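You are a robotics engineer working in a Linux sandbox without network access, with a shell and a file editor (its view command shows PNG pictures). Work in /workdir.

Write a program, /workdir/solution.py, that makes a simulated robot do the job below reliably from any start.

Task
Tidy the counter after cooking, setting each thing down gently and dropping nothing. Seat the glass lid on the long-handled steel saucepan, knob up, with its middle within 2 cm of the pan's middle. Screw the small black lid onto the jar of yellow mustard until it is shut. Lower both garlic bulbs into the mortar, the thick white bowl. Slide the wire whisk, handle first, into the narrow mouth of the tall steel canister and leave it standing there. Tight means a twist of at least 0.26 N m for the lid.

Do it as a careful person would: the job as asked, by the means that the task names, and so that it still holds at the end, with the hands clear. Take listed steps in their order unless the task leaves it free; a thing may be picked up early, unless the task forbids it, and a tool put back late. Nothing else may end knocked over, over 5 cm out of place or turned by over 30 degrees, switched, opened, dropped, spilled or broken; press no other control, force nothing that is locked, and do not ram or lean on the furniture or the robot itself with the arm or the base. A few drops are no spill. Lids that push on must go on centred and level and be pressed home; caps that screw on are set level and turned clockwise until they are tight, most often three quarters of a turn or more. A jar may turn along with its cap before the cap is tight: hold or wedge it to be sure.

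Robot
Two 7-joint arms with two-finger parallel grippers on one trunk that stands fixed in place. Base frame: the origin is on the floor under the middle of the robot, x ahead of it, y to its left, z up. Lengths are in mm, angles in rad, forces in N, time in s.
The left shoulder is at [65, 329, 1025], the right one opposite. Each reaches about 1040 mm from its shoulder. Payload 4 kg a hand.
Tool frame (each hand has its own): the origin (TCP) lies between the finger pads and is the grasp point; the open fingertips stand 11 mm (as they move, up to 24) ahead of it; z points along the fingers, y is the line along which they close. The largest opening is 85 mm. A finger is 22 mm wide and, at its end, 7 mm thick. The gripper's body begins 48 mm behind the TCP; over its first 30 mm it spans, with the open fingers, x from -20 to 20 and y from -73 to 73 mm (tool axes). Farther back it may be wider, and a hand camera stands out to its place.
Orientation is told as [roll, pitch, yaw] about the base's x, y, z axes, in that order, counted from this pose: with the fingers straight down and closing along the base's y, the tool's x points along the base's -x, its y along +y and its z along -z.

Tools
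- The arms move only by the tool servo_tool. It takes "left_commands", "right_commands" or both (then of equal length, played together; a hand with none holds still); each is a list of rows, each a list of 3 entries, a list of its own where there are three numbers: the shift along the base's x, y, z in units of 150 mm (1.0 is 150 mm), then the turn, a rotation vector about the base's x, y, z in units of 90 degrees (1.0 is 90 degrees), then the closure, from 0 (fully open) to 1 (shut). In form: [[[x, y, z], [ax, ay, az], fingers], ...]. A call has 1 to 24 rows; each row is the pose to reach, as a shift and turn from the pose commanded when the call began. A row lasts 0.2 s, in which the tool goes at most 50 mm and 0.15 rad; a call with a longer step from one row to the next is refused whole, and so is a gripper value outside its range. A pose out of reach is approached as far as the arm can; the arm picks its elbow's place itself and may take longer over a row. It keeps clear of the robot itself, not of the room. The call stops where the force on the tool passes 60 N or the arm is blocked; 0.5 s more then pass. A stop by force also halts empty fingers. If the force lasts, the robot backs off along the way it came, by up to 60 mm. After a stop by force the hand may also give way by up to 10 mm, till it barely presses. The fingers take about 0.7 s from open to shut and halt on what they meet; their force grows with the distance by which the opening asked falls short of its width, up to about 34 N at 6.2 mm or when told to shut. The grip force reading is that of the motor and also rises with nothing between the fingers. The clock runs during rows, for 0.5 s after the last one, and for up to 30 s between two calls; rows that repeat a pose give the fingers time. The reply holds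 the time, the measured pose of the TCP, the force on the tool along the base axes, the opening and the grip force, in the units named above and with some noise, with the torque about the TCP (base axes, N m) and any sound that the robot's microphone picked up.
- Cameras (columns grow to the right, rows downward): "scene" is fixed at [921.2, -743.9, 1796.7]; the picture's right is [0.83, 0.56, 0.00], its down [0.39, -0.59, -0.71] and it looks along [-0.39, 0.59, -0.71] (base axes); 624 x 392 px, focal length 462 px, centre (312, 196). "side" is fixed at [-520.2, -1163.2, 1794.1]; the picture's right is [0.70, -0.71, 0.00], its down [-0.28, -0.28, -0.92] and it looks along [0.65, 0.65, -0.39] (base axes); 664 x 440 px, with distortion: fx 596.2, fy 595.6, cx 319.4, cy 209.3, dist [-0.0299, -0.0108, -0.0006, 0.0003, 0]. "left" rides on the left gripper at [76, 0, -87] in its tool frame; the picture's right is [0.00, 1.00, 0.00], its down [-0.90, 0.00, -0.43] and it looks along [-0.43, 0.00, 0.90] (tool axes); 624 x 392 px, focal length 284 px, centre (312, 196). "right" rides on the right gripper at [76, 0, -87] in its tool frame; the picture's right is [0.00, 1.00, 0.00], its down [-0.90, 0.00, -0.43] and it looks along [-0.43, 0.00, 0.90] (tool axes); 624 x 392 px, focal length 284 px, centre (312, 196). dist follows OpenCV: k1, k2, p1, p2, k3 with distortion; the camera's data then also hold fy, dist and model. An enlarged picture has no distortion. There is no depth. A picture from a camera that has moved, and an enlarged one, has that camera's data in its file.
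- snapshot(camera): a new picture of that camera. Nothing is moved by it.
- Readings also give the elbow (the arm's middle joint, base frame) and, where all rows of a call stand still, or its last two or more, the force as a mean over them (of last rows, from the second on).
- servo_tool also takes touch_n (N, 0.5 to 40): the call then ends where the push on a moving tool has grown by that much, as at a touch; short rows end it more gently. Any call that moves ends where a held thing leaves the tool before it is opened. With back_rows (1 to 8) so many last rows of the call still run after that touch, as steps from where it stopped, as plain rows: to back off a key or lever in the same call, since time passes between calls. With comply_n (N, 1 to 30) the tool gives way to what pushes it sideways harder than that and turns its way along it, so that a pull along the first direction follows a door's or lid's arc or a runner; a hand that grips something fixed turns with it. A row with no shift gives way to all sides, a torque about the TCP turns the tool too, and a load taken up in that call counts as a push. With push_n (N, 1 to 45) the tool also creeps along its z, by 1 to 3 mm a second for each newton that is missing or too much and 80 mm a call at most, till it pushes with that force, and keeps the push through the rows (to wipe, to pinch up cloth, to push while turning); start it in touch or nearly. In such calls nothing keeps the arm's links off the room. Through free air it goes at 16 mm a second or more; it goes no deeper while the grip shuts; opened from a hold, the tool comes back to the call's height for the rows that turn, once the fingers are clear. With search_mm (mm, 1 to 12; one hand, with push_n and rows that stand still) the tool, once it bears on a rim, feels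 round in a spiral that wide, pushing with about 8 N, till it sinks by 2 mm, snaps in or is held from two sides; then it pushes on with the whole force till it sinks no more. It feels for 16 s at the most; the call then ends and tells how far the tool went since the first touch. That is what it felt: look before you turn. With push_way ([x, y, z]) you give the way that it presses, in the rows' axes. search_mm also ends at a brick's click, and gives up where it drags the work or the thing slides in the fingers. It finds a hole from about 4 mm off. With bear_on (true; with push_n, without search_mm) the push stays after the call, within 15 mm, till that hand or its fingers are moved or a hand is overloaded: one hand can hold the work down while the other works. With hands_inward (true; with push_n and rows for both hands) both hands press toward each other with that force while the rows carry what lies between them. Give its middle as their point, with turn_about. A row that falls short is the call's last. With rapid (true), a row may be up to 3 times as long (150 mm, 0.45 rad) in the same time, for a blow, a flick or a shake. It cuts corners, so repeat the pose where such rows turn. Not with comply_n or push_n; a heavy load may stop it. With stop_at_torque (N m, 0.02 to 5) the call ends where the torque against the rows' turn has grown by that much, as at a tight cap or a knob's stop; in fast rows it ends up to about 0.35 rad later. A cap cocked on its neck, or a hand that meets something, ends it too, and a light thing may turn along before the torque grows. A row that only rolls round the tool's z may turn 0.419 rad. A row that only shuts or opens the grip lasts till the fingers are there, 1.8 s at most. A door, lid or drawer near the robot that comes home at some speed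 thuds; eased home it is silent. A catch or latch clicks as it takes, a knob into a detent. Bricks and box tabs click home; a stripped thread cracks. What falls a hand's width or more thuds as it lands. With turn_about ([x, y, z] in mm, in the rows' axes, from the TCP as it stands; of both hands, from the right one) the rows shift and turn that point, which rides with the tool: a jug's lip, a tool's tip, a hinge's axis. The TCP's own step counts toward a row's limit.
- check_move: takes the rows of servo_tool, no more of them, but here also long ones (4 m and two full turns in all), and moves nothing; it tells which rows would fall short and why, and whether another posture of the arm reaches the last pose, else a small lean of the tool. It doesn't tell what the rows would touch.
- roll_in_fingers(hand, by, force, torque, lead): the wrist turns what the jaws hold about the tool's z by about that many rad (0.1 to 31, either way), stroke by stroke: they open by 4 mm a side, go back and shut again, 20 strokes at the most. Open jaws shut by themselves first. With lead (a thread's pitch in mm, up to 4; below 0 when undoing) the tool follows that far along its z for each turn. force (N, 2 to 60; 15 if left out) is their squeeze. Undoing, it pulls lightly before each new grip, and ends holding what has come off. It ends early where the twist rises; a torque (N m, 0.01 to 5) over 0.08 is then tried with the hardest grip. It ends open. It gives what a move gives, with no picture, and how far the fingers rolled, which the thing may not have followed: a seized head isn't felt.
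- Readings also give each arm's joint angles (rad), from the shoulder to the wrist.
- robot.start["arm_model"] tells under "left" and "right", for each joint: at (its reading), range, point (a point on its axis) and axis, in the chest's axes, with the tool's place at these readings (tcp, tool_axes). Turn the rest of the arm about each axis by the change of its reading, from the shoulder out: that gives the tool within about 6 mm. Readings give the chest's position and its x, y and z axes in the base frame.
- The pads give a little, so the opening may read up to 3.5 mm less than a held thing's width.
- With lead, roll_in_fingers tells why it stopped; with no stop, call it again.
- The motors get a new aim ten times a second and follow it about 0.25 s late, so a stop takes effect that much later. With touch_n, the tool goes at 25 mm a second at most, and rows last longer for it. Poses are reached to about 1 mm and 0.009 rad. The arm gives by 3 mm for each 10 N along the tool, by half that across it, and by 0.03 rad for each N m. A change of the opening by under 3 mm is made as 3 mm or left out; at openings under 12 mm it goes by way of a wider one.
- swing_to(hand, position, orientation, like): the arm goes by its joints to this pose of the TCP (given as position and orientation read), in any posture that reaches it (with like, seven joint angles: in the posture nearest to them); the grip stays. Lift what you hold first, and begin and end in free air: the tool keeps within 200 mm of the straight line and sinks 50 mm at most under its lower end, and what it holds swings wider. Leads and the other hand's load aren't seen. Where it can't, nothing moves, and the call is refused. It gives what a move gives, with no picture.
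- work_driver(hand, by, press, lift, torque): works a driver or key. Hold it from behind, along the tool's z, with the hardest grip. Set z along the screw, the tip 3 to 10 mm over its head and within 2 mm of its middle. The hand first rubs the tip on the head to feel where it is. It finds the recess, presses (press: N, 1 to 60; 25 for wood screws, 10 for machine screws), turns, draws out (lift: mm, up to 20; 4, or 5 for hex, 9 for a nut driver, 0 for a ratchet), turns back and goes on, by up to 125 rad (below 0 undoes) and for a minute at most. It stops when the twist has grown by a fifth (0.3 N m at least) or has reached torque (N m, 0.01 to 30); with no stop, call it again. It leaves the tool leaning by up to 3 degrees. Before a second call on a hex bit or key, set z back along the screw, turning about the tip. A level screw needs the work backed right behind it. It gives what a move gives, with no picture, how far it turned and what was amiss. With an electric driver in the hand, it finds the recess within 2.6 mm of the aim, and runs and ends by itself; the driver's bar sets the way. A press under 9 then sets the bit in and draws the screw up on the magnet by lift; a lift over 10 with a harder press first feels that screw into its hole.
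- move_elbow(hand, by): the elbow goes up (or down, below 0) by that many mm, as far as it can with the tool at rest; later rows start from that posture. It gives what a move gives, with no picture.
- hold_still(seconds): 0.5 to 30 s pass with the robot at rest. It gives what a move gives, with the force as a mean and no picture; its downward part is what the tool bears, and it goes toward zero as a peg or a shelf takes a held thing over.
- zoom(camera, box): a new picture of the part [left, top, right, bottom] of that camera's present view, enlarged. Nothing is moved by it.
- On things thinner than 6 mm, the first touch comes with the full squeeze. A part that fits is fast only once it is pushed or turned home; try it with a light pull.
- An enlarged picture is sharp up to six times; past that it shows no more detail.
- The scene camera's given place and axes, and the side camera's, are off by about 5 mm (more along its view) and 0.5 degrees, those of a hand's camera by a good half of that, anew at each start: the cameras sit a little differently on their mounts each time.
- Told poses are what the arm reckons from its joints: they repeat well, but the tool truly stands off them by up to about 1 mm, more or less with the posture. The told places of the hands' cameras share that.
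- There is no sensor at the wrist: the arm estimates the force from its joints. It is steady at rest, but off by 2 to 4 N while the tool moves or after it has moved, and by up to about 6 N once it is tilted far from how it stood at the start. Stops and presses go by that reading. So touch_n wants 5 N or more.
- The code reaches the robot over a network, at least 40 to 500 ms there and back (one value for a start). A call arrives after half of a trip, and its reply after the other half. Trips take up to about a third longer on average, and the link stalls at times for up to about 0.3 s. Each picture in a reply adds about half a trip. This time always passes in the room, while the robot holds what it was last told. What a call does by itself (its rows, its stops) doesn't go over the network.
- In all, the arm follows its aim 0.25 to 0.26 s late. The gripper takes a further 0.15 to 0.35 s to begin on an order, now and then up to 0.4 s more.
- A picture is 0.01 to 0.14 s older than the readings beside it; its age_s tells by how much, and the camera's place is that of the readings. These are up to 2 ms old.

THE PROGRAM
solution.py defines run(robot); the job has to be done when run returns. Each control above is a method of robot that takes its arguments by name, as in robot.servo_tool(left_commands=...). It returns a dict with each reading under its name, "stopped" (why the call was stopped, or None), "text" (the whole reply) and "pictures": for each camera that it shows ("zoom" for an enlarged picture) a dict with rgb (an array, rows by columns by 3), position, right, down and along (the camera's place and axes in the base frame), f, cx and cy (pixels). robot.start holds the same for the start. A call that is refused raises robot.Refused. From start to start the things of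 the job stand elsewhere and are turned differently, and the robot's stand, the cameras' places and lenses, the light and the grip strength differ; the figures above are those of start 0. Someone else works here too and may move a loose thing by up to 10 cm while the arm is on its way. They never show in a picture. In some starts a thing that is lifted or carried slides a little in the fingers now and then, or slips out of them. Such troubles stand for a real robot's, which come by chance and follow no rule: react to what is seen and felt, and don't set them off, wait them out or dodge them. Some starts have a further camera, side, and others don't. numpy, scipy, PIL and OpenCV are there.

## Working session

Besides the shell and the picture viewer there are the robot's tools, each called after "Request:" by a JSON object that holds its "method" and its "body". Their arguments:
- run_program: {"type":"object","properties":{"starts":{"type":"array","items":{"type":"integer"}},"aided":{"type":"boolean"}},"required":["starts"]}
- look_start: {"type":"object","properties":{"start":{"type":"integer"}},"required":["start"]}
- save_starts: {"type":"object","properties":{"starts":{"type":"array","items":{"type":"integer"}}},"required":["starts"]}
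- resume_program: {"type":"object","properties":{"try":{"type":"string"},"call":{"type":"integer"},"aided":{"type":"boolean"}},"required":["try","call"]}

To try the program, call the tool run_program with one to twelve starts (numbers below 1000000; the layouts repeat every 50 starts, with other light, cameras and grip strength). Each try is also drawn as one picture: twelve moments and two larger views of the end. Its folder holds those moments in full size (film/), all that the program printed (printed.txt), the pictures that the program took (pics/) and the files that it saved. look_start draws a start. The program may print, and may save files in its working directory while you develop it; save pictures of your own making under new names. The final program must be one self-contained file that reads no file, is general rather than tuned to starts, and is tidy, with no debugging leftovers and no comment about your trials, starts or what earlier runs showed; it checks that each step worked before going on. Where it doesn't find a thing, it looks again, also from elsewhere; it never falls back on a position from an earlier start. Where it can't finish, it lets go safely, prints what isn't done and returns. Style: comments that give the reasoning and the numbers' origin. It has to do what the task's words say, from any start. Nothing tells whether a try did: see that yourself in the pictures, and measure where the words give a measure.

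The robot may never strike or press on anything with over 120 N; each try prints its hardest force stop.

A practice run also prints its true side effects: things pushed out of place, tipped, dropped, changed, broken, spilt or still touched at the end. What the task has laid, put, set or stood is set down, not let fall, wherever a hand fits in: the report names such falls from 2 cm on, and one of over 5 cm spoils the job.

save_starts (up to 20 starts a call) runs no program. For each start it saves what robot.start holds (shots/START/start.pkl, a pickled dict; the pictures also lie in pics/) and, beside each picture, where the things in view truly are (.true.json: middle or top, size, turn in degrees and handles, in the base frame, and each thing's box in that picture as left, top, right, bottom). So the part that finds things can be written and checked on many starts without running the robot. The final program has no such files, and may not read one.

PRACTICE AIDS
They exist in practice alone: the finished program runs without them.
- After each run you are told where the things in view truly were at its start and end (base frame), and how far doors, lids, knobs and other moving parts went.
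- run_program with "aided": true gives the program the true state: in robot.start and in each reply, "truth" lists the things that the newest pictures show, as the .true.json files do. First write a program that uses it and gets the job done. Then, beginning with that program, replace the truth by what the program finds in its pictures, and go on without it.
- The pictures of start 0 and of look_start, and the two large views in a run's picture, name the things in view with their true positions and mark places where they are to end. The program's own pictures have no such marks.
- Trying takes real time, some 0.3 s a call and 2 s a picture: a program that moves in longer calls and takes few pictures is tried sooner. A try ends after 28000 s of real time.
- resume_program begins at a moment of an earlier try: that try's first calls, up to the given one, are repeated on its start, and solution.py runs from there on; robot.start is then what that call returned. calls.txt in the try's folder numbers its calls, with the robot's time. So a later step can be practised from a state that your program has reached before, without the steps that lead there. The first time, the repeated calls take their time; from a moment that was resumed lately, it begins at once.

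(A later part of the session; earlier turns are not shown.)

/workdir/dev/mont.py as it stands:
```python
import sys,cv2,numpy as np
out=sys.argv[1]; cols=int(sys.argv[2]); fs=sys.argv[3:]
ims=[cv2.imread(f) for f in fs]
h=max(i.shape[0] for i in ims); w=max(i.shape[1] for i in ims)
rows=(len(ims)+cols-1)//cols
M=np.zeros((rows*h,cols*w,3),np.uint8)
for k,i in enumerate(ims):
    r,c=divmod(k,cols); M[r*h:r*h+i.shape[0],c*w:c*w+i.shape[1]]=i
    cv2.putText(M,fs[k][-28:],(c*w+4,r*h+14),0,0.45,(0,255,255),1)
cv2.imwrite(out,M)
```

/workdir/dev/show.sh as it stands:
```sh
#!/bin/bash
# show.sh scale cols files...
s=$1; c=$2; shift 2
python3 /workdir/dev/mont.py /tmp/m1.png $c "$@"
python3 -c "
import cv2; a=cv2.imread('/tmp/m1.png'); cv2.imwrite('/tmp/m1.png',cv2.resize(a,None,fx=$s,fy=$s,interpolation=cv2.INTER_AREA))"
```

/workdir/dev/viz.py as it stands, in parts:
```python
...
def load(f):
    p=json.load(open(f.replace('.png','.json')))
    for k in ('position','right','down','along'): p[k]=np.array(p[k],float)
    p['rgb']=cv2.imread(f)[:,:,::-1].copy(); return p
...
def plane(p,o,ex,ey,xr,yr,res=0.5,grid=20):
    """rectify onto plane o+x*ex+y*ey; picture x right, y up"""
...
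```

Request:
{"method": "run_program", "body": {"starts": [57,58,59,60,61,62,63], "aided": true}}

```text
start 57: the program ran to its end; ended at 70 s after 44 calls; force stops 0; side effects: none; picture: runs/013_start57/film.png
truly, at the start (base frame, mm): saucepan lid middle [640.0, 360.0, 944.0], turned -90.0 degrees; saucepan middle [820.0, 353.0, 964.0], turned 90.0 degrees; mustard jar middle [700.0, 190.0, 958.0], turned -90.0 degrees; garlic bulb middle [612.0, -149.0, 937.0], turned 5.0 degrees; mortar middle [922.0, 58.0, 960.0], turned 170.0 degrees; garlic bulb middle [712.0, -8.0, 937.0], turned -32.0 degrees; whisk middle [748.0, -73.0, 932.0], turned 101.0 degrees; steel canister middle [657.0, -285.0, 1005.0], turned -112.0 degrees; lid middle [600.0, 160.0, 921.0], turned -90.0 degrees; sponge middle [700.0, -470.0, 931.0]; toaster browning dial middle [772.0, -290.0, 953.0], turned to 100.0 degrees (shut 0.0, open 250.0)
truly, at the end (base frame, mm): saucepan lid middle [640.0, 360.0, 944.0], turned -90.0 degrees; saucepan middle [820.0, 353.0, 964.0], turned 90.0 degrees; mustard jar middle [700.0, 190.0, 958.0], turned -90.0 degrees; garlic bulb middle [612.0, -149.0, 937.0], turned 5.0 degrees; mortar middle [922.0, 58.0, 960.0], turned 170.0 degrees; garlic bulb middle [712.0, -8.0, 937.0], turned -32.0 degrees; whisk middle [748.0, -73.0, 932.0], turned 101.0 degrees; steel canister middle [657.0, -285.0, 1005.0], turned -112.0 degrees; lid middle [600.0, 160.0, 921.0], turned -90.0 degrees; ladle middle [1038.0, 337.0, 1027.0], turned 82.0 degrees; cooking spoon middle [1038.0, 303.0, 1047.0], turned 144.0 degrees; wooden spoon middle [1056.0, 285.0, 1063.0], turned 125.0 degrees; wooden spoon middle [1060.0, 359.0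, 1050.0], turned -151.0 degrees; sponge middle [700.0, -470.0, 931.0]; wooden spatula middle [1078.0, 288.0, 1051.0], turned -158.0 degrees; utensil crock middle [1071.0, 325.0, 999.0], turned -90.0 degrees
truly, parts that move: toaster browning dial turns from 0 (shut) to 250 (open) degrees: 100 at the start, 100 to 100 on the way, 100 at the end; toaster lever slides from 0 (shut) to 76 (open) mm: -0 at the start, -0 to -0 on the way, -0 at the end; toaster cancel button slides from 0 (shut) to 2 (open) mm: -0 at the start, -0 to -0 on the way, -0 at the end; top counter drawer slides from 0 (shut) to 495 (open) mm: 0 at the start, 0 to 0 on the way, 0 at the end; second counter drawer slides from 0 (shut) to 495 (open) mm: 0 at the start, 0 to 0 on the way, 0 at the end

start 58: the program ran to its end; ended at 73 s after 44 calls; force stops 0; side effects: none; picture: runs/013_start58/film.png
truly, at the start (base frame, mm): saucepan lid middle [640.0, 310.0, 944.0], turned -90.0 degrees; saucepan middle [820.0, 303.0, 964.0], turned 90.0 degrees; mustard jar middle [687.0, 67.0, 958.0], turned 66.0 degrees; garlic bulb middle [613.0, -59.0, 937.0], turned -86.0 degrees; mortar middle [914.0, 13.0, 960.0], turned -60.0 degrees; garlic bulb middle [738.0, -22.0, 937.0], turned -41.0 degrees; whisk middle [748.0, -123.0, 932.0], turned 101.0 degrees; steel canister middle [583.0, -309.0, 1005.0], turned -78.0 degrees; lid middle [600.0, 110.0, 921.0], turned -90.0 degrees; sponge middle [700.0, -520.0, 931.0]; toaster browning dial middle [772.0, -340.0, 953.0], turned to 100.0 degrees (shut 0.0, open 250.0)
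truly, at the end (base frame, mm): saucepan lid middle [640.0, 310.0, 944.0], turned -90.0 degrees; saucepan middle [820.0, 303.0, 964.0], turned 90.0 degrees; mustard jar middle [687.0, 67.0, 958.0], turned 66.0 degrees; garlic bulb middle [613.0, -59.0, 937.0], turned -86.0 degrees; mortar middle [914.0, 13.0, 960.0], turned -60.0 degrees; garlic bulb middle [738.0, -22.0, 937.0], turned -41.0 degrees; whisk middle [748.0, -123.0, 932.0], turned 101.0 degrees; steel canister middle [583.0, -309.0, 1005.0], turned -78.0 degrees; lid middle [600.0, 110.0, 921.0], turned -90.0 degrees; cooking spoon middle [1038.0, 253.0, 1047.0], turned 144.0 degrees; ladle middle [1038.0, 287.0, 1027.0], turned 82.0 degrees; toaster cancel button middle [775.0, -280.0, 953.0], slid to -0.0 (shut 0.0, open 2.0); wooden spoon middle [1056.0, 235.0, 1063.0], turned 125.0 degrees
truly, parts that move: toaster browning dial turns from 0 (shut) to 250 (open) degrees: 100 at the start, 100 to 100 on the way, 100 at the end; toaster lever slides from 0 (shut) to 76 (open) mm: -0 at the start, -0 to -0 on the way, -0 at the end; toaster cancel button slides from 0 (shut) to 2 (open) mm: -0 at the start, -0 to -0 on the way, -0 at the end; top counter drawer slides from 0 (shut) to 495 (open) mm: 0 at the start, 0 to 0 on the way, 0 at the end

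start 59: the program ran to its end; ended at 79 s after 44 calls; force stops 0; side effects: none; picture: runs/013_start59/film.png
truly, at the start (base frame, mm): saucepan lid middle [540.0, 360.0, 944.0], turned -90.0 degrees; saucepan middle [720.0, 353.0, 964.0], turned 90.0 degrees; mustard jar middle [628.0, 2.0, 958.0], turned 152.0 degrees; garlic bulb middle [638.0, 94.0, 937.0], turned 162.0 degrees; mortar middle [816.0, 82.0, 960.0], turned -90.0 degrees; garlic bulb middle [628.0, -159.0, 937.0], turned -51.0 degrees; whisk middle [648.0, -73.0, 932.0], turned 101.0 degrees; steel canister middle [515.0, -320.0, 1005.0], turned -29.0 degrees; lid middle [500.0, 160.0, 921.0], turned -90.0 degrees; sponge middle [600.0, -470.0, 931.0]; toaster browning dial middle [672.0, -290.0, 953.0], turned to 100.0 degrees (shut 0.0, open 250.0); toaster cancel button middle [675.0, -230.0, 953.0], slid to -0.0 (shut 0.0, open 2.0); toaster lever middle [781.0, -260.0, 1041.0], slid to -0.0 (shut 0.0, open 76.0)
truly, at the end (base frame, mm): saucepan lid middle [540.0, 360.0, 944.0], turned -90.0 degrees; saucepan middle [720.0, 353.0, 964.0], turned 90.0 degrees; mustard jar middle [628.0, 2.0, 958.0], turned 152.0 degrees; garlic bulb middle [638.0, 94.0, 937.0], turned 162.0 degrees; mortar middle [816.0, 82.0, 960.0], turned -90.0 degrees; garlic bulb middle [628.0, -159.0, 937.0], turned -51.0 degrees; whisk middle [648.0, -73.0, 932.0], turned 101.0 degrees; steel canister middle [515.0, -320.0, 1005.0], turned -29.0 degrees; lid middle [500.0, 160.0, 921.0], turned -90.0 degrees; toaster cancel button middle [675.0, -230.0, 953.0], slid to -0.0 (shut 0.0, open 2.0); toaster lever middle [781.0, -260.0, 1041.0], slid to -0.0 (shut 0.0, open 76.0);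 toaster browning dial middle [672.0, -290.0, 953.0], turned to 100.0 degrees (shut 0.0, open 250.0); toaster middle [812.0, -260.0, 1010.0], turned -90.0 degrees; top counter drawer middle [707.0, -171.0, 785.0], slid to 0.0 (shut 0.0, open 495.0); sponge middle [600.0, -470.0, 931.0]; kitchen roll middle [990.0, -30.0, 1030.0], turned -90.0 degrees
truly, parts that move: toaster browning dial turns from 0 (shut) to 250 (open) degrees: 100 at the start, 100 to 100 on the way, 100 at the end; toaster cancel button slides from 0 (shut) to 2 (open) mm: -0 at the start, -0 to -0 on the way, -0 at the end; toaster lever slides from 0 (shut) to 76 (open) mm: -0 at the start, -0 to -0 on the way, -0 at the end; top counter drawer slides from 0 (shut) to 495 (open) mm: 0 at the start, 0 to 0 on the way, 0 at the end

start 60: the program ran to its end; ended at 88 s after 44 calls; force stops 0; side effects: none; picture: runs/013_start60/film.png
truly, at the start (base frame, mm): saucepan lid middle [640.0, 310.0, 944.0], turned -90.0 degrees; saucepan middle [820.0, 303.0, 964.0], turned 90.0 degrees; mustard jar middle [666.0, 12.0, 958.0], turned 179.0 degrees; garlic bulb middle [641.0, -61.0, 937.0], turned -100.0 degrees; mortar middle [927.0, 4.0, 960.0], turned -20.0 degrees; garlic bulb middle [747.0, 68.0, 937.0], turned -11.0 degrees; whisk middle [748.0, -123.0, 932.0], turned 101.0 degrees; steel canister middle [651.0, -424.0, 1005.0], turned -169.0 degrees; lid middle [600.0, 110.0, 921.0], turned -90.0 degrees; sponge middle [700.0, -520.0, 931.0]; toaster browning dial middle [772.0, -340.0, 953.0], turned to 100.0 degrees (shut 0.0, open 250.0)
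truly, at the end (base frame, mm): saucepan lid middle [640.0, 310.0, 944.0], turned -90.0 degrees; saucepan middle [820.0, 303.0, 964.0], turned 90.0 degrees; mustard jar middle [666.0, 12.0, 958.0], turned 179.0 degrees; garlic bulb middle [641.0, -61.0, 937.0], turned -100.0 degrees; mortar middle [927.0, 4.0, 960.0], turned -20.0 degrees; garlic bulb middle [747.0, 68.0, 937.0], turned -11.0 degrees; whisk middle [748.0, -123.0, 932.0], turned 101.0 degrees; steel canister middle [651.0, -424.0, 1005.0], turned -169.0 degrees; lid middle [600.0, 110.0, 921.0], turned -90.0 degrees; toaster cancel button middle [775.0, -280.0, 953.0], slid to -0.0 (shut 0.0, open 2.0); toaster browning dial middle [772.0, -340.0, 953.0], turned to 100.0 degrees (shut 0.0, open 250.0); toaster lever middle [881.0, -310.0, 1041.0], slid to -0.0 (shut 0.0, open 76.0); cooking spoon middle [1038.0, 253.0, 1047.0], turned 144.0 degrees; top counter drawer middle [807.0, -221.0, 785.0], slid to 0.0 (shut 0.0, open 495.0)
truly, parts that move: toaster browning dial turns from 0 (shut) to 250 (open) degrees: 100 at the start, 100 to 100 on the way, 100 at the end; toaster lever slides from 0 (shut) to 76 (open) mm: -0 at the start, -0 to -0 on the way, -0 at the end; toaster cancel button slides from 0 (shut) to 2 (open) mm: -0 at the start, -0 to -0 on the way, -0 at the end; top counter drawer slides from 0 (shut) to 495 (open) mm: 0 at the start, 0 to 0 on the way, 0 at the end

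start 61: the program ran to its end; ended at 75 s after 44 calls; force stops 0; side effects: none; picture: runs/013_start61/film.png
truly, at the start (base frame, mm): saucepan lid middle [590.0, 310.0, 944.0], turned -90.0 degrees; saucepan middle [770.0, 303.0, 964.0], turned 90.0 degrees; mustard jar middle [690.0, 34.0, 958.0], turned -142.0 degrees; garlic bulb middle [588.0, -32.0, 937.0], turned -163.0 degrees; mortar middle [834.0, -2.0, 960.0], turned -90.0 degrees; garlic bulb middle [663.0, -201.0, 937.0], turned 23.0 degrees; whisk middle [698.0, -123.0, 932.0], turned 101.0 degrees; steel canister middle [618.0, -395.0, 1005.0], turned 31.0 degrees; lid middle [550.0, 110.0, 921.0], turned -90.0 degrees; sponge middle [650.0, -520.0, 931.0]; toaster browning dial middle [722.0, -340.0, 953.0], turned to 100.0 degrees (shut 0.0, open 250.0); toaster cancel button middle [725.0, -280.0, 953.0], slid to -0.0 (shut 0.0, open 2.0)
truly, at the end (base frame, mm): saucepan lid middle [590.0, 310.0, 944.0], turned -90.0 degrees; saucepan middle [770.0, 303.0, 964.0], turned 90.0 degrees; mustard jar middle [690.0, 34.0, 958.0], turned -142.0 degrees; garlic bulb middle [588.0, -32.0, 937.0], turned -163.0 degrees; mortar middle [834.0, -2.0, 960.0], turned -90.0 degrees; garlic bulb middle [663.0, -201.0, 937.0], turned 23.0 degrees; whisk middle [698.0, -123.0, 932.0], turned 101.0 degrees; steel canister middle [618.0, -395.0, 1005.0], turned 31.0 degrees; lid middle [550.0, 110.0, 921.0], turned -90.0 degrees; cooking spoon middle [988.0, 253.0, 1047.0], turned 144.0 degrees; toaster cancel button middle [725.0, -280.0, 953.0], slid to -0.0 (shut 0.0, open 2.0); ladle middle [988.0, 287.0, 1027.0], turned 82.0 degrees; wooden spoon middle [1006.0, 235.0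, 1063.0], turned 125.0 degrees; sponge middle [650.0, -520.0, 931.0]; toaster browning dial middle [722.0, -340.0, 953.0], turned to 100.0 degrees (shut 0.0, open 250.0); toaster lever middle [831.0, -310.0, 1041.0], slid to -0.0 (shut 0.0, open 76.0)
truly, parts that move: toaster browning dial turns from 0 (shut) to 250 (open) degrees: 100 at the start, 100 to 100 on the way, 100 at the end; toaster cancel button slides from 0 (shut) to 2 (open) mm: -0 at the start, -0 to -0 on the way, -0 at the end; toaster lever slides from 0 (shut) to 76 (open) mm: -0 at the start, -0 to -0 on the way, -0 at the end; top counter drawer slides from 0 (shut) to 495 (open) mm: 0 at the start, 0 to 0 on the way, 0 at the end; second counter drawer slides from 0 (shut) to 495 (open) mm: 0 at the start, 0 to 0 on the way, 0 at the end

start 62: the program ran to its end; ended at 70 s after 44 calls; force stops 0; side effects: none; picture: runs/013_start62/film.png
truly, at the start (base frame, mm): saucepan lid middle [590.0, 310.0, 944.0], turned -90.0 degrees; saucepan middle [770.0, 303.0, 964.0], turned 90.0 degrees; mustard jar middle [650.0, 140.0, 958.0], turned -90.0 degrees; garlic bulb middle [672.0, -46.0, 937.0], turned 156.0 degrees; mortar middle [868.0, 14.0, 960.0], turned 176.0 degrees; garlic bulb middle [568.0, -14.0, 937.0], turned 128.0 degrees; whisk middle [698.0, -123.0, 932.0], turned 101.0 degrees; steel canister middle [666.0, -366.0, 1005.0], turned -98.0 degrees; lid middle [550.0, 110.0, 921.0], turned -90.0 degrees; sponge middle [650.0, -520.0, 931.0]; toaster browning dial middle [722.0, -340.0, 953.0], turned to 100.0 degrees (shut 0.0, open 250.0); toaster cancel button middle [725.0, -280.0, 953.0], slid to -0.0 (shut 0.0, open 2.0)
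truly, at the end (base frame, mm): saucepan lid middle [590.0, 310.0, 944.0], turned -90.0 degrees; saucepan middle [770.0, 303.0, 964.0], turned 90.0 degrees; mustard jar middle [650.0, 140.0, 958.0], turned -90.0 degrees; garlic bulb middle [672.0, -46.0, 937.0], turned 156.0 degrees; mortar middle [868.0, 14.0, 960.0], turned 176.0 degrees; garlic bulb middle [568.0, -14.0, 937.0], turned 128.0 degrees; whisk middle [698.0, -123.0, 932.0], turned 101.0 degrees; steel canister middle [666.0, -366.0, 1005.0], turned -98.0 degrees; lid middle [550.0, 110.0, 921.0], turned -90.0 degrees; ladle middle [988.0, 287.0, 1027.0], turned 82.0 degrees; cooking spoon middle [988.0, 253.0, 1047.0], turned 144.0 degrees; sponge middle [650.0, -520.0, 931.0]; toaster browning dial middle [722.0, -340.0, 953.0], turned to 100.0 degrees (shut 0.0, open 250.0); wooden spoon middle [1006.0, 235.0, 1063.0], turned 125.0 degrees; toaster cancel button middle [725.0, -280.0, 953.0], slid to -0.0 (shut 0.0, open 2.0); wooden spoon middle [1010.0, 309.0, 1050.0], turned -151.0 degrees
truly, parts that move: toaster browning dial turns from 0 (shut) to 250 (open) degrees: 100 at the start, 100 to 100 on the way, 100 at the end; toaster cancel button slides from 0 (shut) to 2 (open) mm: -0 at the start, -0 to -0 on the way, -0 at the end; toaster lever slides from 0 (shut) to 76 (open) mm: -0 at the start, -0 to -0 on the way, -0 at the end; top counter drawer slides from 0 (shut) to 495 (open) mm: 0 at the start, 0 to 0 on the way, 0 at the end; second counter drawer slides from 0 (shut) to 495 (open) mm: 0 at the start, 0 to 0 on the way, 0 at the end

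start 63: the program ran to its end; ended at 78 s after 44 calls; force stops 0; side effects: none; picture: runs/013_start63/film.png
truly, at the start (base frame, mm): saucepan lid middle [540.0, 310.0, 944.0], turned -90.0 degrees; saucepan middle [720.0, 303.0, 964.0], turned 90.0 degrees; mustard jar middle [623.0, 75.0, 958.0], turned -92.0 degrees; garlic bulb middle [563.0, -45.0, 937.0], turned 38.0 degrees; mortar middle [804.0, -9.0, 960.0], turned 1.0 degrees; garlic bulb middle [474.0, 14.0, 937.0], turned 169.0 degrees; whisk middle [648.0, -123.0, 932.0], turned 101.0 degrees; steel canister middle [481.0, -342.0, 1005.0], turned 104.0 degrees; lid middle [500.0, 110.0, 921.0], turned -90.0 degrees; toaster browning dial middle [672.0, -340.0, 953.0], turned to 100.0 degrees (shut 0.0, open 250.0); sponge middle [600.0, -520.0, 931.0]; toaster cancel button middle [675.0, -280.0, 953.0], slid to -0.0 (shut 0.0, open 2.0); toaster lever middle [781.0, -310.0, 1041.0], slid to -0.0 (shut 0.0, open 76.0)
truly, at the end (base frame, mm): saucepan lid middle [540.0, 310.0, 944.0], turned -90.0 degrees; saucepan middle [720.0, 303.0, 964.0], turned 90.0 degrees; mustard jar middle [623.0, 75.0, 958.0], turned -92.0 degrees; garlic bulb middle [563.0, -45.0, 937.0], turned 38.0 degrees; mortar middle [804.0, -9.0, 960.0], turned 1.0 degrees; garlic bulb middle [474.0, 14.0, 937.0], turned 169.0 degrees; whisk middle [648.0, -123.0, 932.0], turned 101.0 degrees; steel canister middle [481.0, -342.0, 1005.0], turned 104.0 degrees; lid middle [500.0, 110.0, 921.0], turned -90.0 degrees; cooking spoon middle [938.0, 253.0, 1047.0], turned 144.0 degrees; ladle middle [938.0, 287.0, 1027.0], turned 82.0 degrees; wooden spoon middle [956.0, 235.0, 1063.0], turned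 125.0 degrees; toaster browning dial middle [672.0, -340.0, 953.0], turned to 100.0 degrees (shut 0.0, open 250.0); sponge middle [600.0, -520.0, 931.0]; toaster cancel button middle [675.0, -280.0, 953.0], slid to -0.0 (shut 0.0, open 2.0); toaster lever middle [781.0, -310.0, 1041.0], slid to -0.0 (shut 0.0, open 76.0)
truly, parts that move: toaster browning dial turns from 0 (shut) to 250 (open) degrees: 100 at the start, 100 to 100 on the way, 100 at the end; toaster cancel button slides from 0 (shut) to 2 (open) mm: -0 at the start, -0 to -0 on the way, -0 at the end; toaster lever slides from 0 (shut) to 76 (open) mm: -0 at the start, -0 to -0 on the way, -0 at the end; top counter drawer slides from 0 (shut) to 495 (open) mm: 0 at the start, 0 to 0 on the way, 0 at the end
```

View /tmp/m1.png

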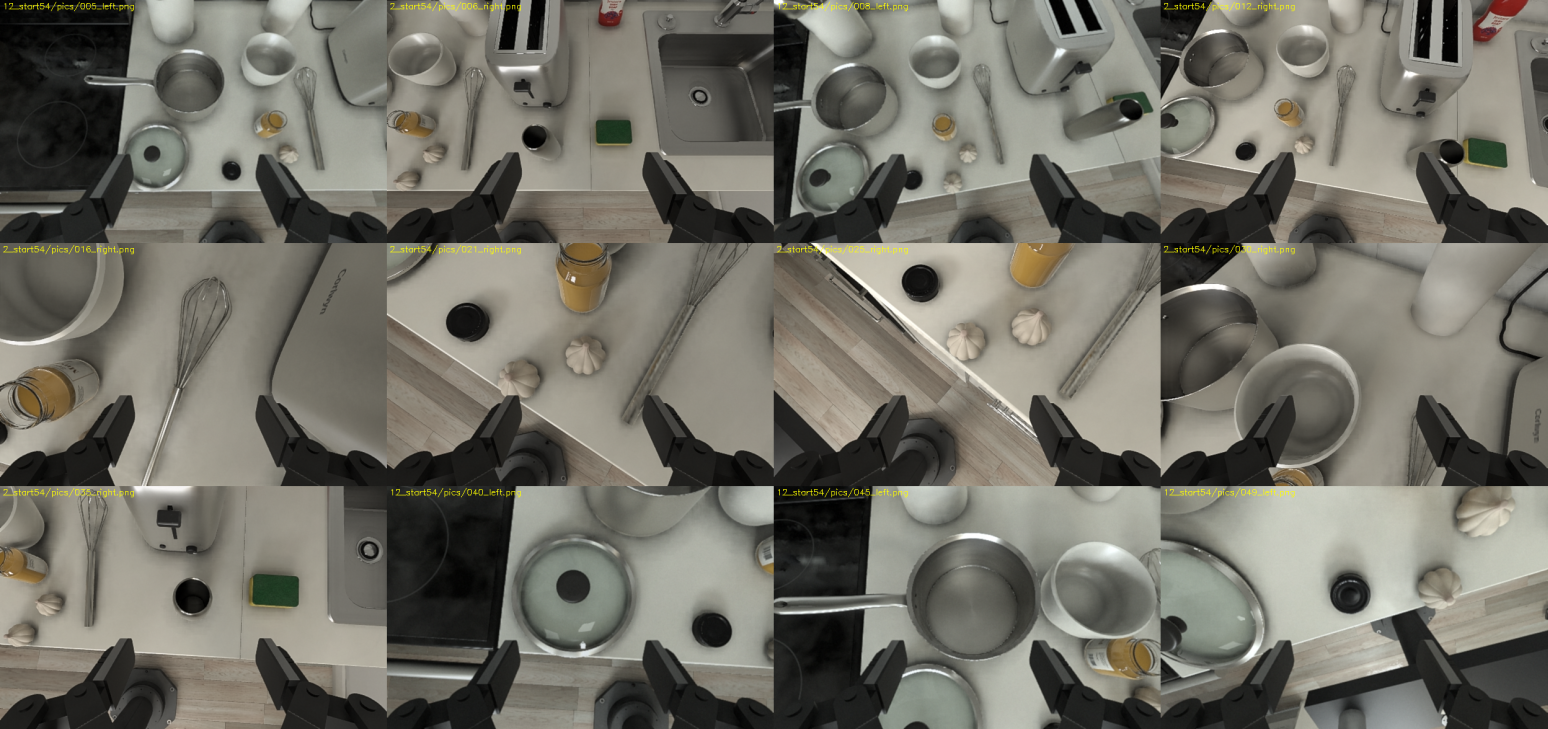

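Request:
{"method": "run_program", "body": {"starts": [64,65,66,67,68,69], "aided": true}}

```text
start 64: the program ran to its end; ended at 81 s after 44 calls; force stops 0; side effects: none; picture: runs/014_start64/film.png
truly, at the start (base frame, mm): saucepan lid middle [572.0, 260.0, 944.0], turned -1.0 degrees; saucepan middle [770.0, 253.0, 964.0], turned 90.0 degrees; mustard jar middle [621.0, 58.0, 958.0], turned 0.0 degrees; garlic bulb middle [640.0, -290.0, 937.0], turned 146.0 degrees; mortar middle [881.0, -54.0, 960.0], turned 82.0 degrees; garlic bulb middle [665.0, -37.0, 937.0], turned -152.0 degrees; whisk middle [698.0, -173.0, 932.0], turned 101.0 degrees; steel canister middle [563.0, -407.0, 1005.0], turned 41.0 degrees; lid middle [550.0, 60.0, 921.0], turned -90.0 degrees; toaster cancel button middle [725.0, -330.0, 953.0], slid to -0.0 (shut 0.0, open 2.0); toaster browning dial middle [722.0, -390.0, 953.0], turned to 100.0 degrees (shut 0.0, open 250.0); sponge middle [650.0, -570.0, 931.0]
truly, at the end (base frame, mm): saucepan lid middle [572.0, 260.0, 944.0], turned -1.0 degrees; saucepan middle [770.0, 253.0, 964.0], turned 90.0 degrees; mustard jar middle [621.0, 58.0, 958.0], turned 0.0 degrees; garlic bulb middle [640.0, -290.0, 937.0], turned 146.0 degrees; mortar middle [881.0, -54.0, 960.0], turned 82.0 degrees; garlic bulb middle [665.0, -37.0, 937.0], turned -152.0 degrees; whisk middle [698.0, -173.0, 932.0], turned 101.0 degrees; steel canister middle [563.0, -407.0, 1005.0], turned 41.0 degrees; lid middle [550.0, 60.0, 921.0], turned -90.0 degrees; cooking spoon middle [988.0, 203.0, 1047.0], turned 144.0 degrees; ladle middle [988.0, 237.0, 1027.0], turned 82.0 degrees; toaster browning dial middle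 [722.0, -390.0, 953.0], turned to 100.0 degrees (shut 0.0, open 250.0); toaster cancel button middle [725.0, -330.0, 953.0], slid to -0.0 (shut 0.0, open 2.0); sponge middle [650.0, -570.0, 931.0]
truly, parts that move: toaster cancel button slides from 0 (shut) to 2 (open) mm: -0 at the start, -0 to -0 on the way, -0 at the end; toaster browning dial turns from 0 (shut) to 250 (open) degrees: 100 at the start, 100 to 100 on the way, 100 at the end; toaster lever slides from 0 (shut) to 76 (open) mm: -0 at the start, -0 to -0 on the way, -0 at the end

start 65: the program ran to its end; ended at 74 s after 44 calls; force stops 0; side effects: none; picture: runs/014_start65/film.png
truly, at the start (base frame, mm): saucepan lid middle [590.0, 310.0, 944.0], turned -90.0 degrees; saucepan middle [770.0, 303.0, 964.0], turned 90.0 degrees; mustard jar middle [650.0, 140.0, 958.0], turned -90.0 degrees; garlic bulb middle [585.0, 18.0, 937.0], turned 81.0 degrees; mortar middle [854.0, 15.0, 960.0], turned 163.0 degrees; garlic bulb middle [672.0, 4.0, 937.0], turned -24.0 degrees; whisk middle [698.0, -123.0, 932.0], turned 101.0 degrees; steel canister middle [573.0, -286.0, 1005.0], turned 93.0 degrees; lid middle [550.0, 110.0, 921.0], turned -90.0 degrees; sponge middle [650.0, -520.0, 931.0]; toaster browning dial middle [722.0, -340.0, 953.0], turned to 100.0 degrees (shut 0.0, open 250.0); toaster cancel button middle [725.0, -280.0, 953.0], slid to -0.0 (shut 0.0, open 2.0)
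truly, at the end (base frame, mm): saucepan lid middle [590.0, 310.0, 944.0], turned -90.0 degrees; saucepan middle [770.0, 303.0, 964.0], turned 90.0 degrees; mustard jar middle [650.0, 140.0, 958.0], turned -90.0 degrees; garlic bulb middle [585.0, 18.0, 937.0], turned 81.0 degrees; mortar middle [854.0, 15.0, 960.0], turned 163.0 degrees; garlic bulb middle [672.0, 4.0, 937.0], turned -24.0 degrees; whisk middle [698.0, -123.0, 932.0], turned 101.0 degrees; steel canister middle [573.0, -286.0, 1005.0], turned 93.0 degrees; lid middle [550.0, 110.0, 921.0], turned -90.0 degrees; ladle middle [988.0, 287.0, 1027.0], turned 82.0 degrees; cooking spoon middle [988.0, 253.0, 1047.0], turned 144.0 degrees; wooden spoon middle [1006.0, 235.0, 1063.0], turned 125.0 degrees; wooden spoon middle [1010.0, 309.0, 1050.0], turned -151.0 degrees; sponge middle [650.0, -520.0, 931.0]; toaster browning dial middle [722.0, -340.0, 953.0], turned to 100.0 degrees (shut 0.0, open 250.0); toaster cancel button middle [725.0, -280.0, 953.0], slid to -0.0 (shut 0.0, open 2.0)
truly, parts that move: toaster browning dial turns from 0 (shut) to 250 (open) degrees: 100 at the start, 100 to 100 on the way, 100 at the end; toaster cancel button slides from 0 (shut) to 2 (open) mm: -0 at the start, -0 to -0 on the way, -0 at the end; toaster lever slides from 0 (shut) to 76 (open) mm: -0 at the start, -0 to -0 on the way, -0 at the end; top counter drawer slides from 0 (shut) to 495 (open) mm: 0 at the start, 0 to 0 on the way, 0 at the end

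start 66: the program ran to its end; ended at 86 s after 44 calls; force stops 0; side effects: none; picture: runs/014_start66/film.png
truly, at the start (base frame, mm): saucepan lid middle [540.0, 310.0, 944.0], turned -90.0 degrees; saucepan middle [720.0, 303.0, 964.0], turned 90.0 degrees; mustard jar middle [697.0, 62.0, 958.0], turned 175.0 degrees; garlic bulb middle [636.0, -14.0, 937.0], turned -7.0 degrees; mortar middle [821.0, 34.0, 960.0], turned 95.0 degrees; garlic bulb middle [580.0, 171.0, 937.0], turned -70.0 degrees; whisk middle [648.0, -123.0, 932.0], turned 101.0 degrees; steel canister middle [525.0, -219.0, 1005.0], turned 79.0 degrees; lid middle [500.0, 110.0, 921.0], turned -90.0 degrees; toaster browning dial middle [672.0, -340.0, 953.0], turned to 100.0 degrees (shut 0.0, open 250.0); sponge middle [600.0, -520.0, 931.0]; toaster cancel button middle [675.0, -280.0, 953.0], slid to -0.0 (shut 0.0, open 2.0); toaster lever middle [781.0, -310.0, 1041.0], slid to -0.0 (shut 0.0, open 76.0)
truly, at the end (base frame, mm): saucepan lid middle [540.0, 310.0, 944.0], turned -90.0 degrees; saucepan middle [720.0, 303.0, 964.0], turned 90.0 degrees; mustard jar middle [697.0, 62.0, 958.0], turned 175.0 degrees; garlic bulb middle [636.0, -14.0, 937.0], turned -7.0 degrees; mortar middle [821.0, 34.0, 960.0], turned 95.0 degrees; garlic bulb middle [580.0, 171.0, 937.0], turned -70.0 degrees; whisk middle [648.0, -123.0, 932.0], turned 101.0 degrees; steel canister middle [525.0, -219.0, 1005.0], turned 79.0 degrees; lid middle [500.0, 110.0, 921.0], turned -90.0 degrees; cooking spoon middle [938.0, 253.0, 1047.0], turned 144.0 degrees; ladle middle [938.0, 287.0, 1027.0], turned 82.0 degrees; wooden spoon middle [956.0, 235.0, 1063.0], turned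 125.0 degrees; wooden spatula middle [978.0, 238.0, 1051.0], turned -158.0 degrees; wooden spoon middle [960.0, 309.0, 1050.0], turned -151.0 degrees; kitchen roll middle [990.0, -80.0, 1030.0], turned -90.0 degrees; toaster cancel button middle [675.0, -280.0, 953.0], slid to -0.0 (shut 0.0, open 2.0)
truly, parts that move: toaster browning dial turns from 0 (shut) to 250 (open) degrees: 100 at the start, 100 to 100 on the way, 100 at the end; toaster cancel button slides from 0 (shut) to 2 (open) mm: -0 at the start, -0 to -0 on the way, -0 at the end; toaster lever slides from 0 (shut) to 76 (open) mm: -0 at the start, -0 to -0 on the way, -0 at the end; top counter drawer slides from 0 (shut) to 495 (open) mm: 0 at the start, 0 to 0 on the way, 0 at the end

start 67: the program ran to its end; ended at 86 s after 44 calls; force stops 0; side effects: none; picture: runs/014_start67/film.png
truly, at the start (base frame, mm): saucepan lid middle [621.0, 357.0, 944.0], turned -95.0 degrees; saucepan middle [820.0, 353.0, 964.0], turned 90.0 degrees; mustard jar middle [692.0, -2.0, 958.0], turned -84.0 degrees; garlic bulb middle [611.0, -6.0, 937.0], turned -120.0 degrees; mortar middle [896.0, 68.0, 960.0], turned -161.0 degrees; garlic bulb middle [686.0, 94.0, 937.0], turned -110.0 degrees; whisk middle [748.0, -73.0, 932.0], turned 101.0 degrees; steel canister middle [668.0, -371.0, 1005.0], turned -22.0 degrees; lid middle [600.0, 160.0, 921.0], turned -90.0 degrees; sponge middle [700.0, -470.0, 931.0]; toaster browning dial middle [772.0, -290.0, 953.0], turned to 100.0 degrees (shut 0.0, open 250.0)
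truly, at the end (base frame, mm): saucepan lid middle [621.0, 357.0, 944.0], turned -95.0 degrees; saucepan middle [820.0, 353.0, 964.0], turned 90.0 degrees; mustard jar middle [692.0, -2.0, 958.0], turned -84.0 degrees; garlic bulb middle [611.0, -6.0, 937.0], turned -120.0 degrees; mortar middle [896.0, 68.0, 960.0], turned -161.0 degrees; garlic bulb middle [686.0, 94.0, 937.0], turned -110.0 degrees; whisk middle [748.0, -73.0, 932.0], turned 101.0 degrees; steel canister middle [668.0, -371.0, 1005.0], turned -22.0 degrees; lid middle [600.0, 160.0, 921.0], turned -90.0 degrees; toaster cancel button middle [775.0, -230.0, 953.0], slid to -0.0 (shut 0.0, open 2.0); toaster browning dial middle [772.0, -290.0, 953.0], turned to 100.0 degrees (shut 0.0, open 250.0); toaster lever middle [881.0, -260.0, 1041.0], slid to -0.0 (shut 0.0, open 76.0); toaster middle [912.0, -260.0, 1010.0], turned -90.0 degrees; top counter drawer middle [807.0, -171.0, 785.0], slid to 0.0 (shut 0.0, open 495.0); sponge middle [700.0, -470.0, 931.0]; kitchen roll middle [1090.0, -30.0, 1030.0], turned -90.0 degrees
truly, parts that move: toaster browning dial turns from 0 (shut) to 250 (open) degrees: 100 at the start, 100 to 100 on the way, 100 at the end; toaster lever slides from 0 (shut) to 76 (open) mm: -0 at the start, -0 to -0 on the way, -0 at the end; toaster cancel button slides from 0 (shut) to 2 (open) mm: -0 at the start, -0 to -0 on the way, -0 at the end; top counter drawer slides from 0 (shut) to 495 (open) mm: 0 at the start, 0 to 0 on the way, 0 at the end

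start 68: the program ran to its end; ended at 67 s after 44 calls; force stops 0; side effects: none; picture: runs/014_start68/film.png
truly, at the start (base frame, mm): saucepan lid middle [540.0, 310.0, 944.0], turned -90.0 degrees; saucepan middle [720.0, 303.0, 964.0], turned 90.0 degrees; mustard jar middle [600.0, 140.0, 958.0], turned -90.0 degrees; garlic bulb middle [591.0, -51.0, 937.0], turned 99.0 degrees; mortar middle [743.0, -8.0, 960.0], turned 78.0 degrees; garlic bulb middle [480.0, -40.0, 937.0], turned 84.0 degrees; whisk middle [648.0, -123.0, 932.0], turned 101.0 degrees; steel canister middle [545.0, -341.0, 1005.0], turned -88.0 degrees; lid middle [500.0, 110.0, 921.0], turned -90.0 degrees; sponge middle [600.0, -520.0, 931.0]; toaster cancel button middle [675.0, -280.0, 953.0], slid to -0.0 (shut 0.0, open 2.0); toaster lever middle [781.0, -310.0, 1041.0], slid to -0.0 (shut 0.0, open 76.0)
truly, at the end (base frame, mm): saucepan lid middle [540.0, 310.0, 944.0], turned -90.0 degrees; saucepan middle [720.0, 303.0, 964.0], turned 90.0 degrees; mustard jar middle [600.0, 140.0, 958.0], turned -90.0 degrees; garlic bulb middle [591.0, -51.0, 937.0], turned 99.0 degrees; mortar middle [743.0, -8.0, 960.0], turned 78.0 degrees; garlic bulb middle [480.0, -40.0, 937.0], turned 84.0 degrees; whisk middle [648.0, -123.0, 932.0], turned 101.0 degrees; steel canister middle [545.0, -341.0, 1005.0], turned -88.0 degrees; lid middle [500.0, 110.0, 921.0], turned -90.0 degrees; ladle middle [938.0, 287.0, 1027.0], turned 82.0 degrees; cooking spoon middle [938.0, 253.0, 1047.0], turned 144.0 degrees; wooden spoon middle [956.0, 235.0, 1063.0], turned 125.0 degrees; toaster browning dial middle [672.0, -340.0, 953.0], turned to 100.0 degrees (shut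 0.0, open 250.0); sponge middle [600.0, -520.0, 931.0]; wooden spoon middle [960.0, 309.0, 1050.0], turned -151.0 degrees; toaster cancel button middle [675.0, -280.0, 953.0], slid to -0.0 (shut 0.0, open 2.0)
truly, parts that move: toaster cancel button slides from 0 (shut) to 2 (open) mm: -0 at the start, -0 to -0 on the way, -0 at the end; toaster lever slides from 0 (shut) to 76 (open) mm: -0 at the start, -0 to -0 on the way, -0 at the end; toaster browning dial turns from 0 (shut) to 250 (open) degrees: 100 at the start, 100 to 100 on the way, 100 at the end; top counter drawer slides from 0 (shut) to 495 (open) mm: 0 at the start, 0 to 0 on the way, 0 at the end; second counter drawer slides from 0 (shut) to 495 (open) mm: 0 at the start, 0 to 0 on the way, 0 at the end

start 69: the program ran to its end; ended at 66 s after 44 calls; force stops 0; side effects: none; picture: runs/014_start69/film.png
truly, at the start (base frame, mm): saucepan lid middle [540.0, 310.0, 944.0], turned -90.0 degrees; saucepan middle [720.0, 303.0, 964.0], turned 90.0 degrees; mustard jar middle [600.0, 140.0, 958.0], turned -90.0 degrees; garlic bulb middle [552.0, -56.0, 937.0], turned -40.0 degrees; mortar middle [719.0, 14.0, 960.0], turned -77.0 degrees; garlic bulb middle [473.0, -52.0, 937.0], turned -25.0 degrees; whisk middle [648.0, -123.0, 932.0], turned 101.0 degrees; steel canister middle [579.0, -379.0, 1005.0], turned 161.0 degrees; lid middle [500.0, 110.0, 921.0], turned -90.0 degrees; toaster browning dial middle [672.0, -340.0, 953.0], turned to 100.0 degrees (shut 0.0, open 250.0); sponge middle [600.0, -520.0, 931.0]; toaster cancel button middle [675.0, -280.0, 953.0], slid to -0.0 (shut 0.0, open 2.0); toaster lever middle [781.0, -310.0, 1041.0], slid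 to -0.0 (shut 0.0, open 76.0)
truly, at the end (base frame, mm): saucepan lid middle [540.0, 310.0, 944.0], turned -90.0 degrees; saucepan middle [720.0, 303.0, 964.0], turned 90.0 degrees; mustard jar middle [600.0, 140.0, 958.0], turned -90.0 degrees; garlic bulb middle [552.0, -56.0, 937.0], turned -40.0 degrees; mortar middle [719.0, 14.0, 960.0], turned -77.0 degrees; garlic bulb middle [473.0, -52.0, 937.0], turned -25.0 degrees; whisk middle [648.0, -123.0, 932.0], turned 101.0 degrees; steel canister middle [579.0, -379.0, 1005.0], turned 161.0 degrees; lid middle [500.0, 110.0, 921.0], turned -90.0 degrees; ladle middle [938.0, 287.0, 1027.0], turned 82.0 degrees; cooking spoon middle [938.0, 253.0, 1047.0], turned 144.0 degrees; toaster browning dial middle [672.0, -340.0, 953.0], turned to 100.0 degrees (shut 0.0, open 250.0); sponge middle [600.0, -520.0, 931.0]; wooden spoon middle [956.0, 235.0, 1063.0], turned 125.0 degrees; toaster cancel button middle [675.0, -280.0, 953.0], slid to -0.0 (shut 0.0, open 2.0); toaster lever middle [781.0, -310.0, 1041.0], slid to -0.0 (shut 0.0, open 76.0)
truly, parts that move: toaster browning dial turns from 0 (shut) to 250 (open) degrees: 100 at the start, 100 to 100 on the way, 100 at the end; toaster cancel button slides from 0 (shut) to 2 (open) mm: -0 at the start, -0 to -0 on the way, -0 at the end; toaster lever slides from 0 (shut) to 76 (open) mm: -0 at the start, -0 to -0 on the way, -0 at the end; top counter drawer slides from 0 (shut) to 495 (open) mm: 0 at the start, 0 to 0 on the way, 0 at the end
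```

```bash
cd /workdir; dev/show.sh 0.62 4 runs/01[23]_start*/pics/012_right.png runs/01[23]_start6[123]/pics/008_left.png
```

```text
(no output)
```

View /tmp/m1.png

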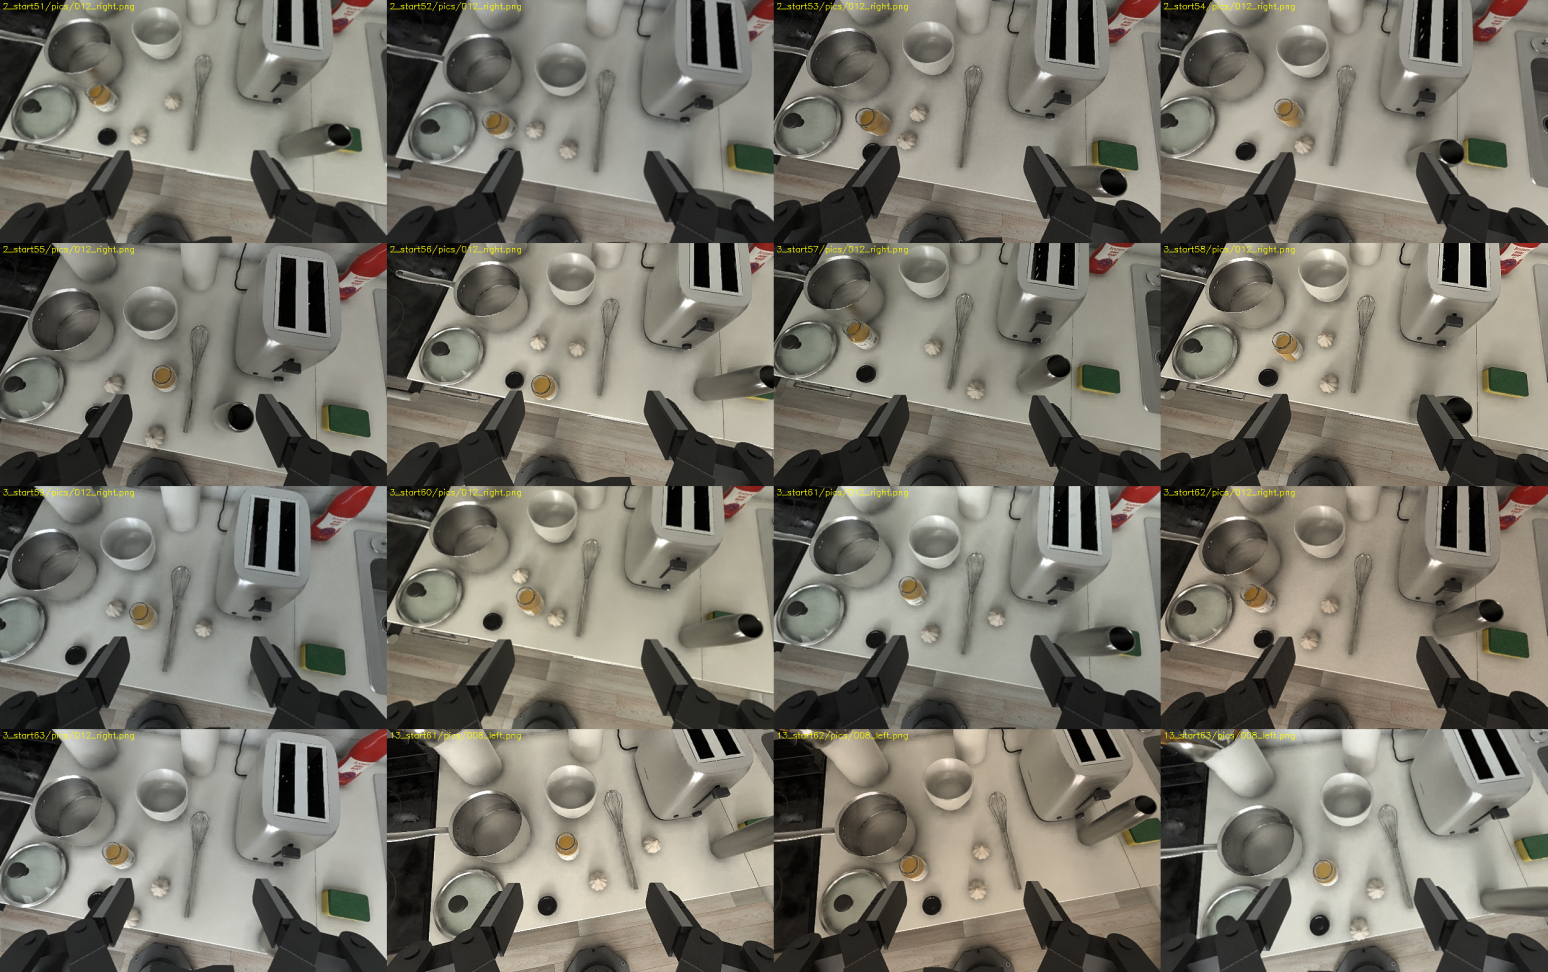

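```bash
cd /workdir; cat > dev/data.py <<'E'
import pickle,glob,numpy as np
def sets():
    for f in sorted(glob.glob('/workdir/runs/01[234]_start*/data.pkl')):
        d=pickle.load(open(f,'rb')); d['n']=int(f.split('start')[1].split('/')[0]); yield d
def truth(l):
    t=l['truth']; t=t['things'] if isinstance(t,dict) else t
    o={}
    for x in t: o.setdefault(x['name'],[]).append(np.array(x['centre']))
    return o
E
python - <<'E'
import sys; sys.path.insert(0,'dev')
from data import *; from viz import *
rows=[]
for d in list(sets())[:12:3]:
    row=[]
    for tag,name,z,r,dy in (('mortar','mortar',1006,90,0),('garlic','garlic bulb',935,45,0),('canister','steel canister',1095,45,0),('jar','mustard jar',1001,45,0),('glass','saucepan lid',923,110,0),('pan','saucepan',1012,110,-83)):
        l=[l for l in d['log'] if l['tag']==tag][0]
        c=min(truth(l)[name],key=lambda c:np.linalg.norm(c-l['P']-110*l['R'][:,2]))
        im=plane(l['pic'],[c[0],c[1]+dy,z],[0,-1,0],[1,0,0],(-r,r),(-r,r),res=r/125,grid=0)[:250,:250]
        row.append(im)
    rows.append(np.hstack(row))
cv2.imwrite('/tmp/m1.png',np.vstack(rows))
E
```

```text
(no output)
```

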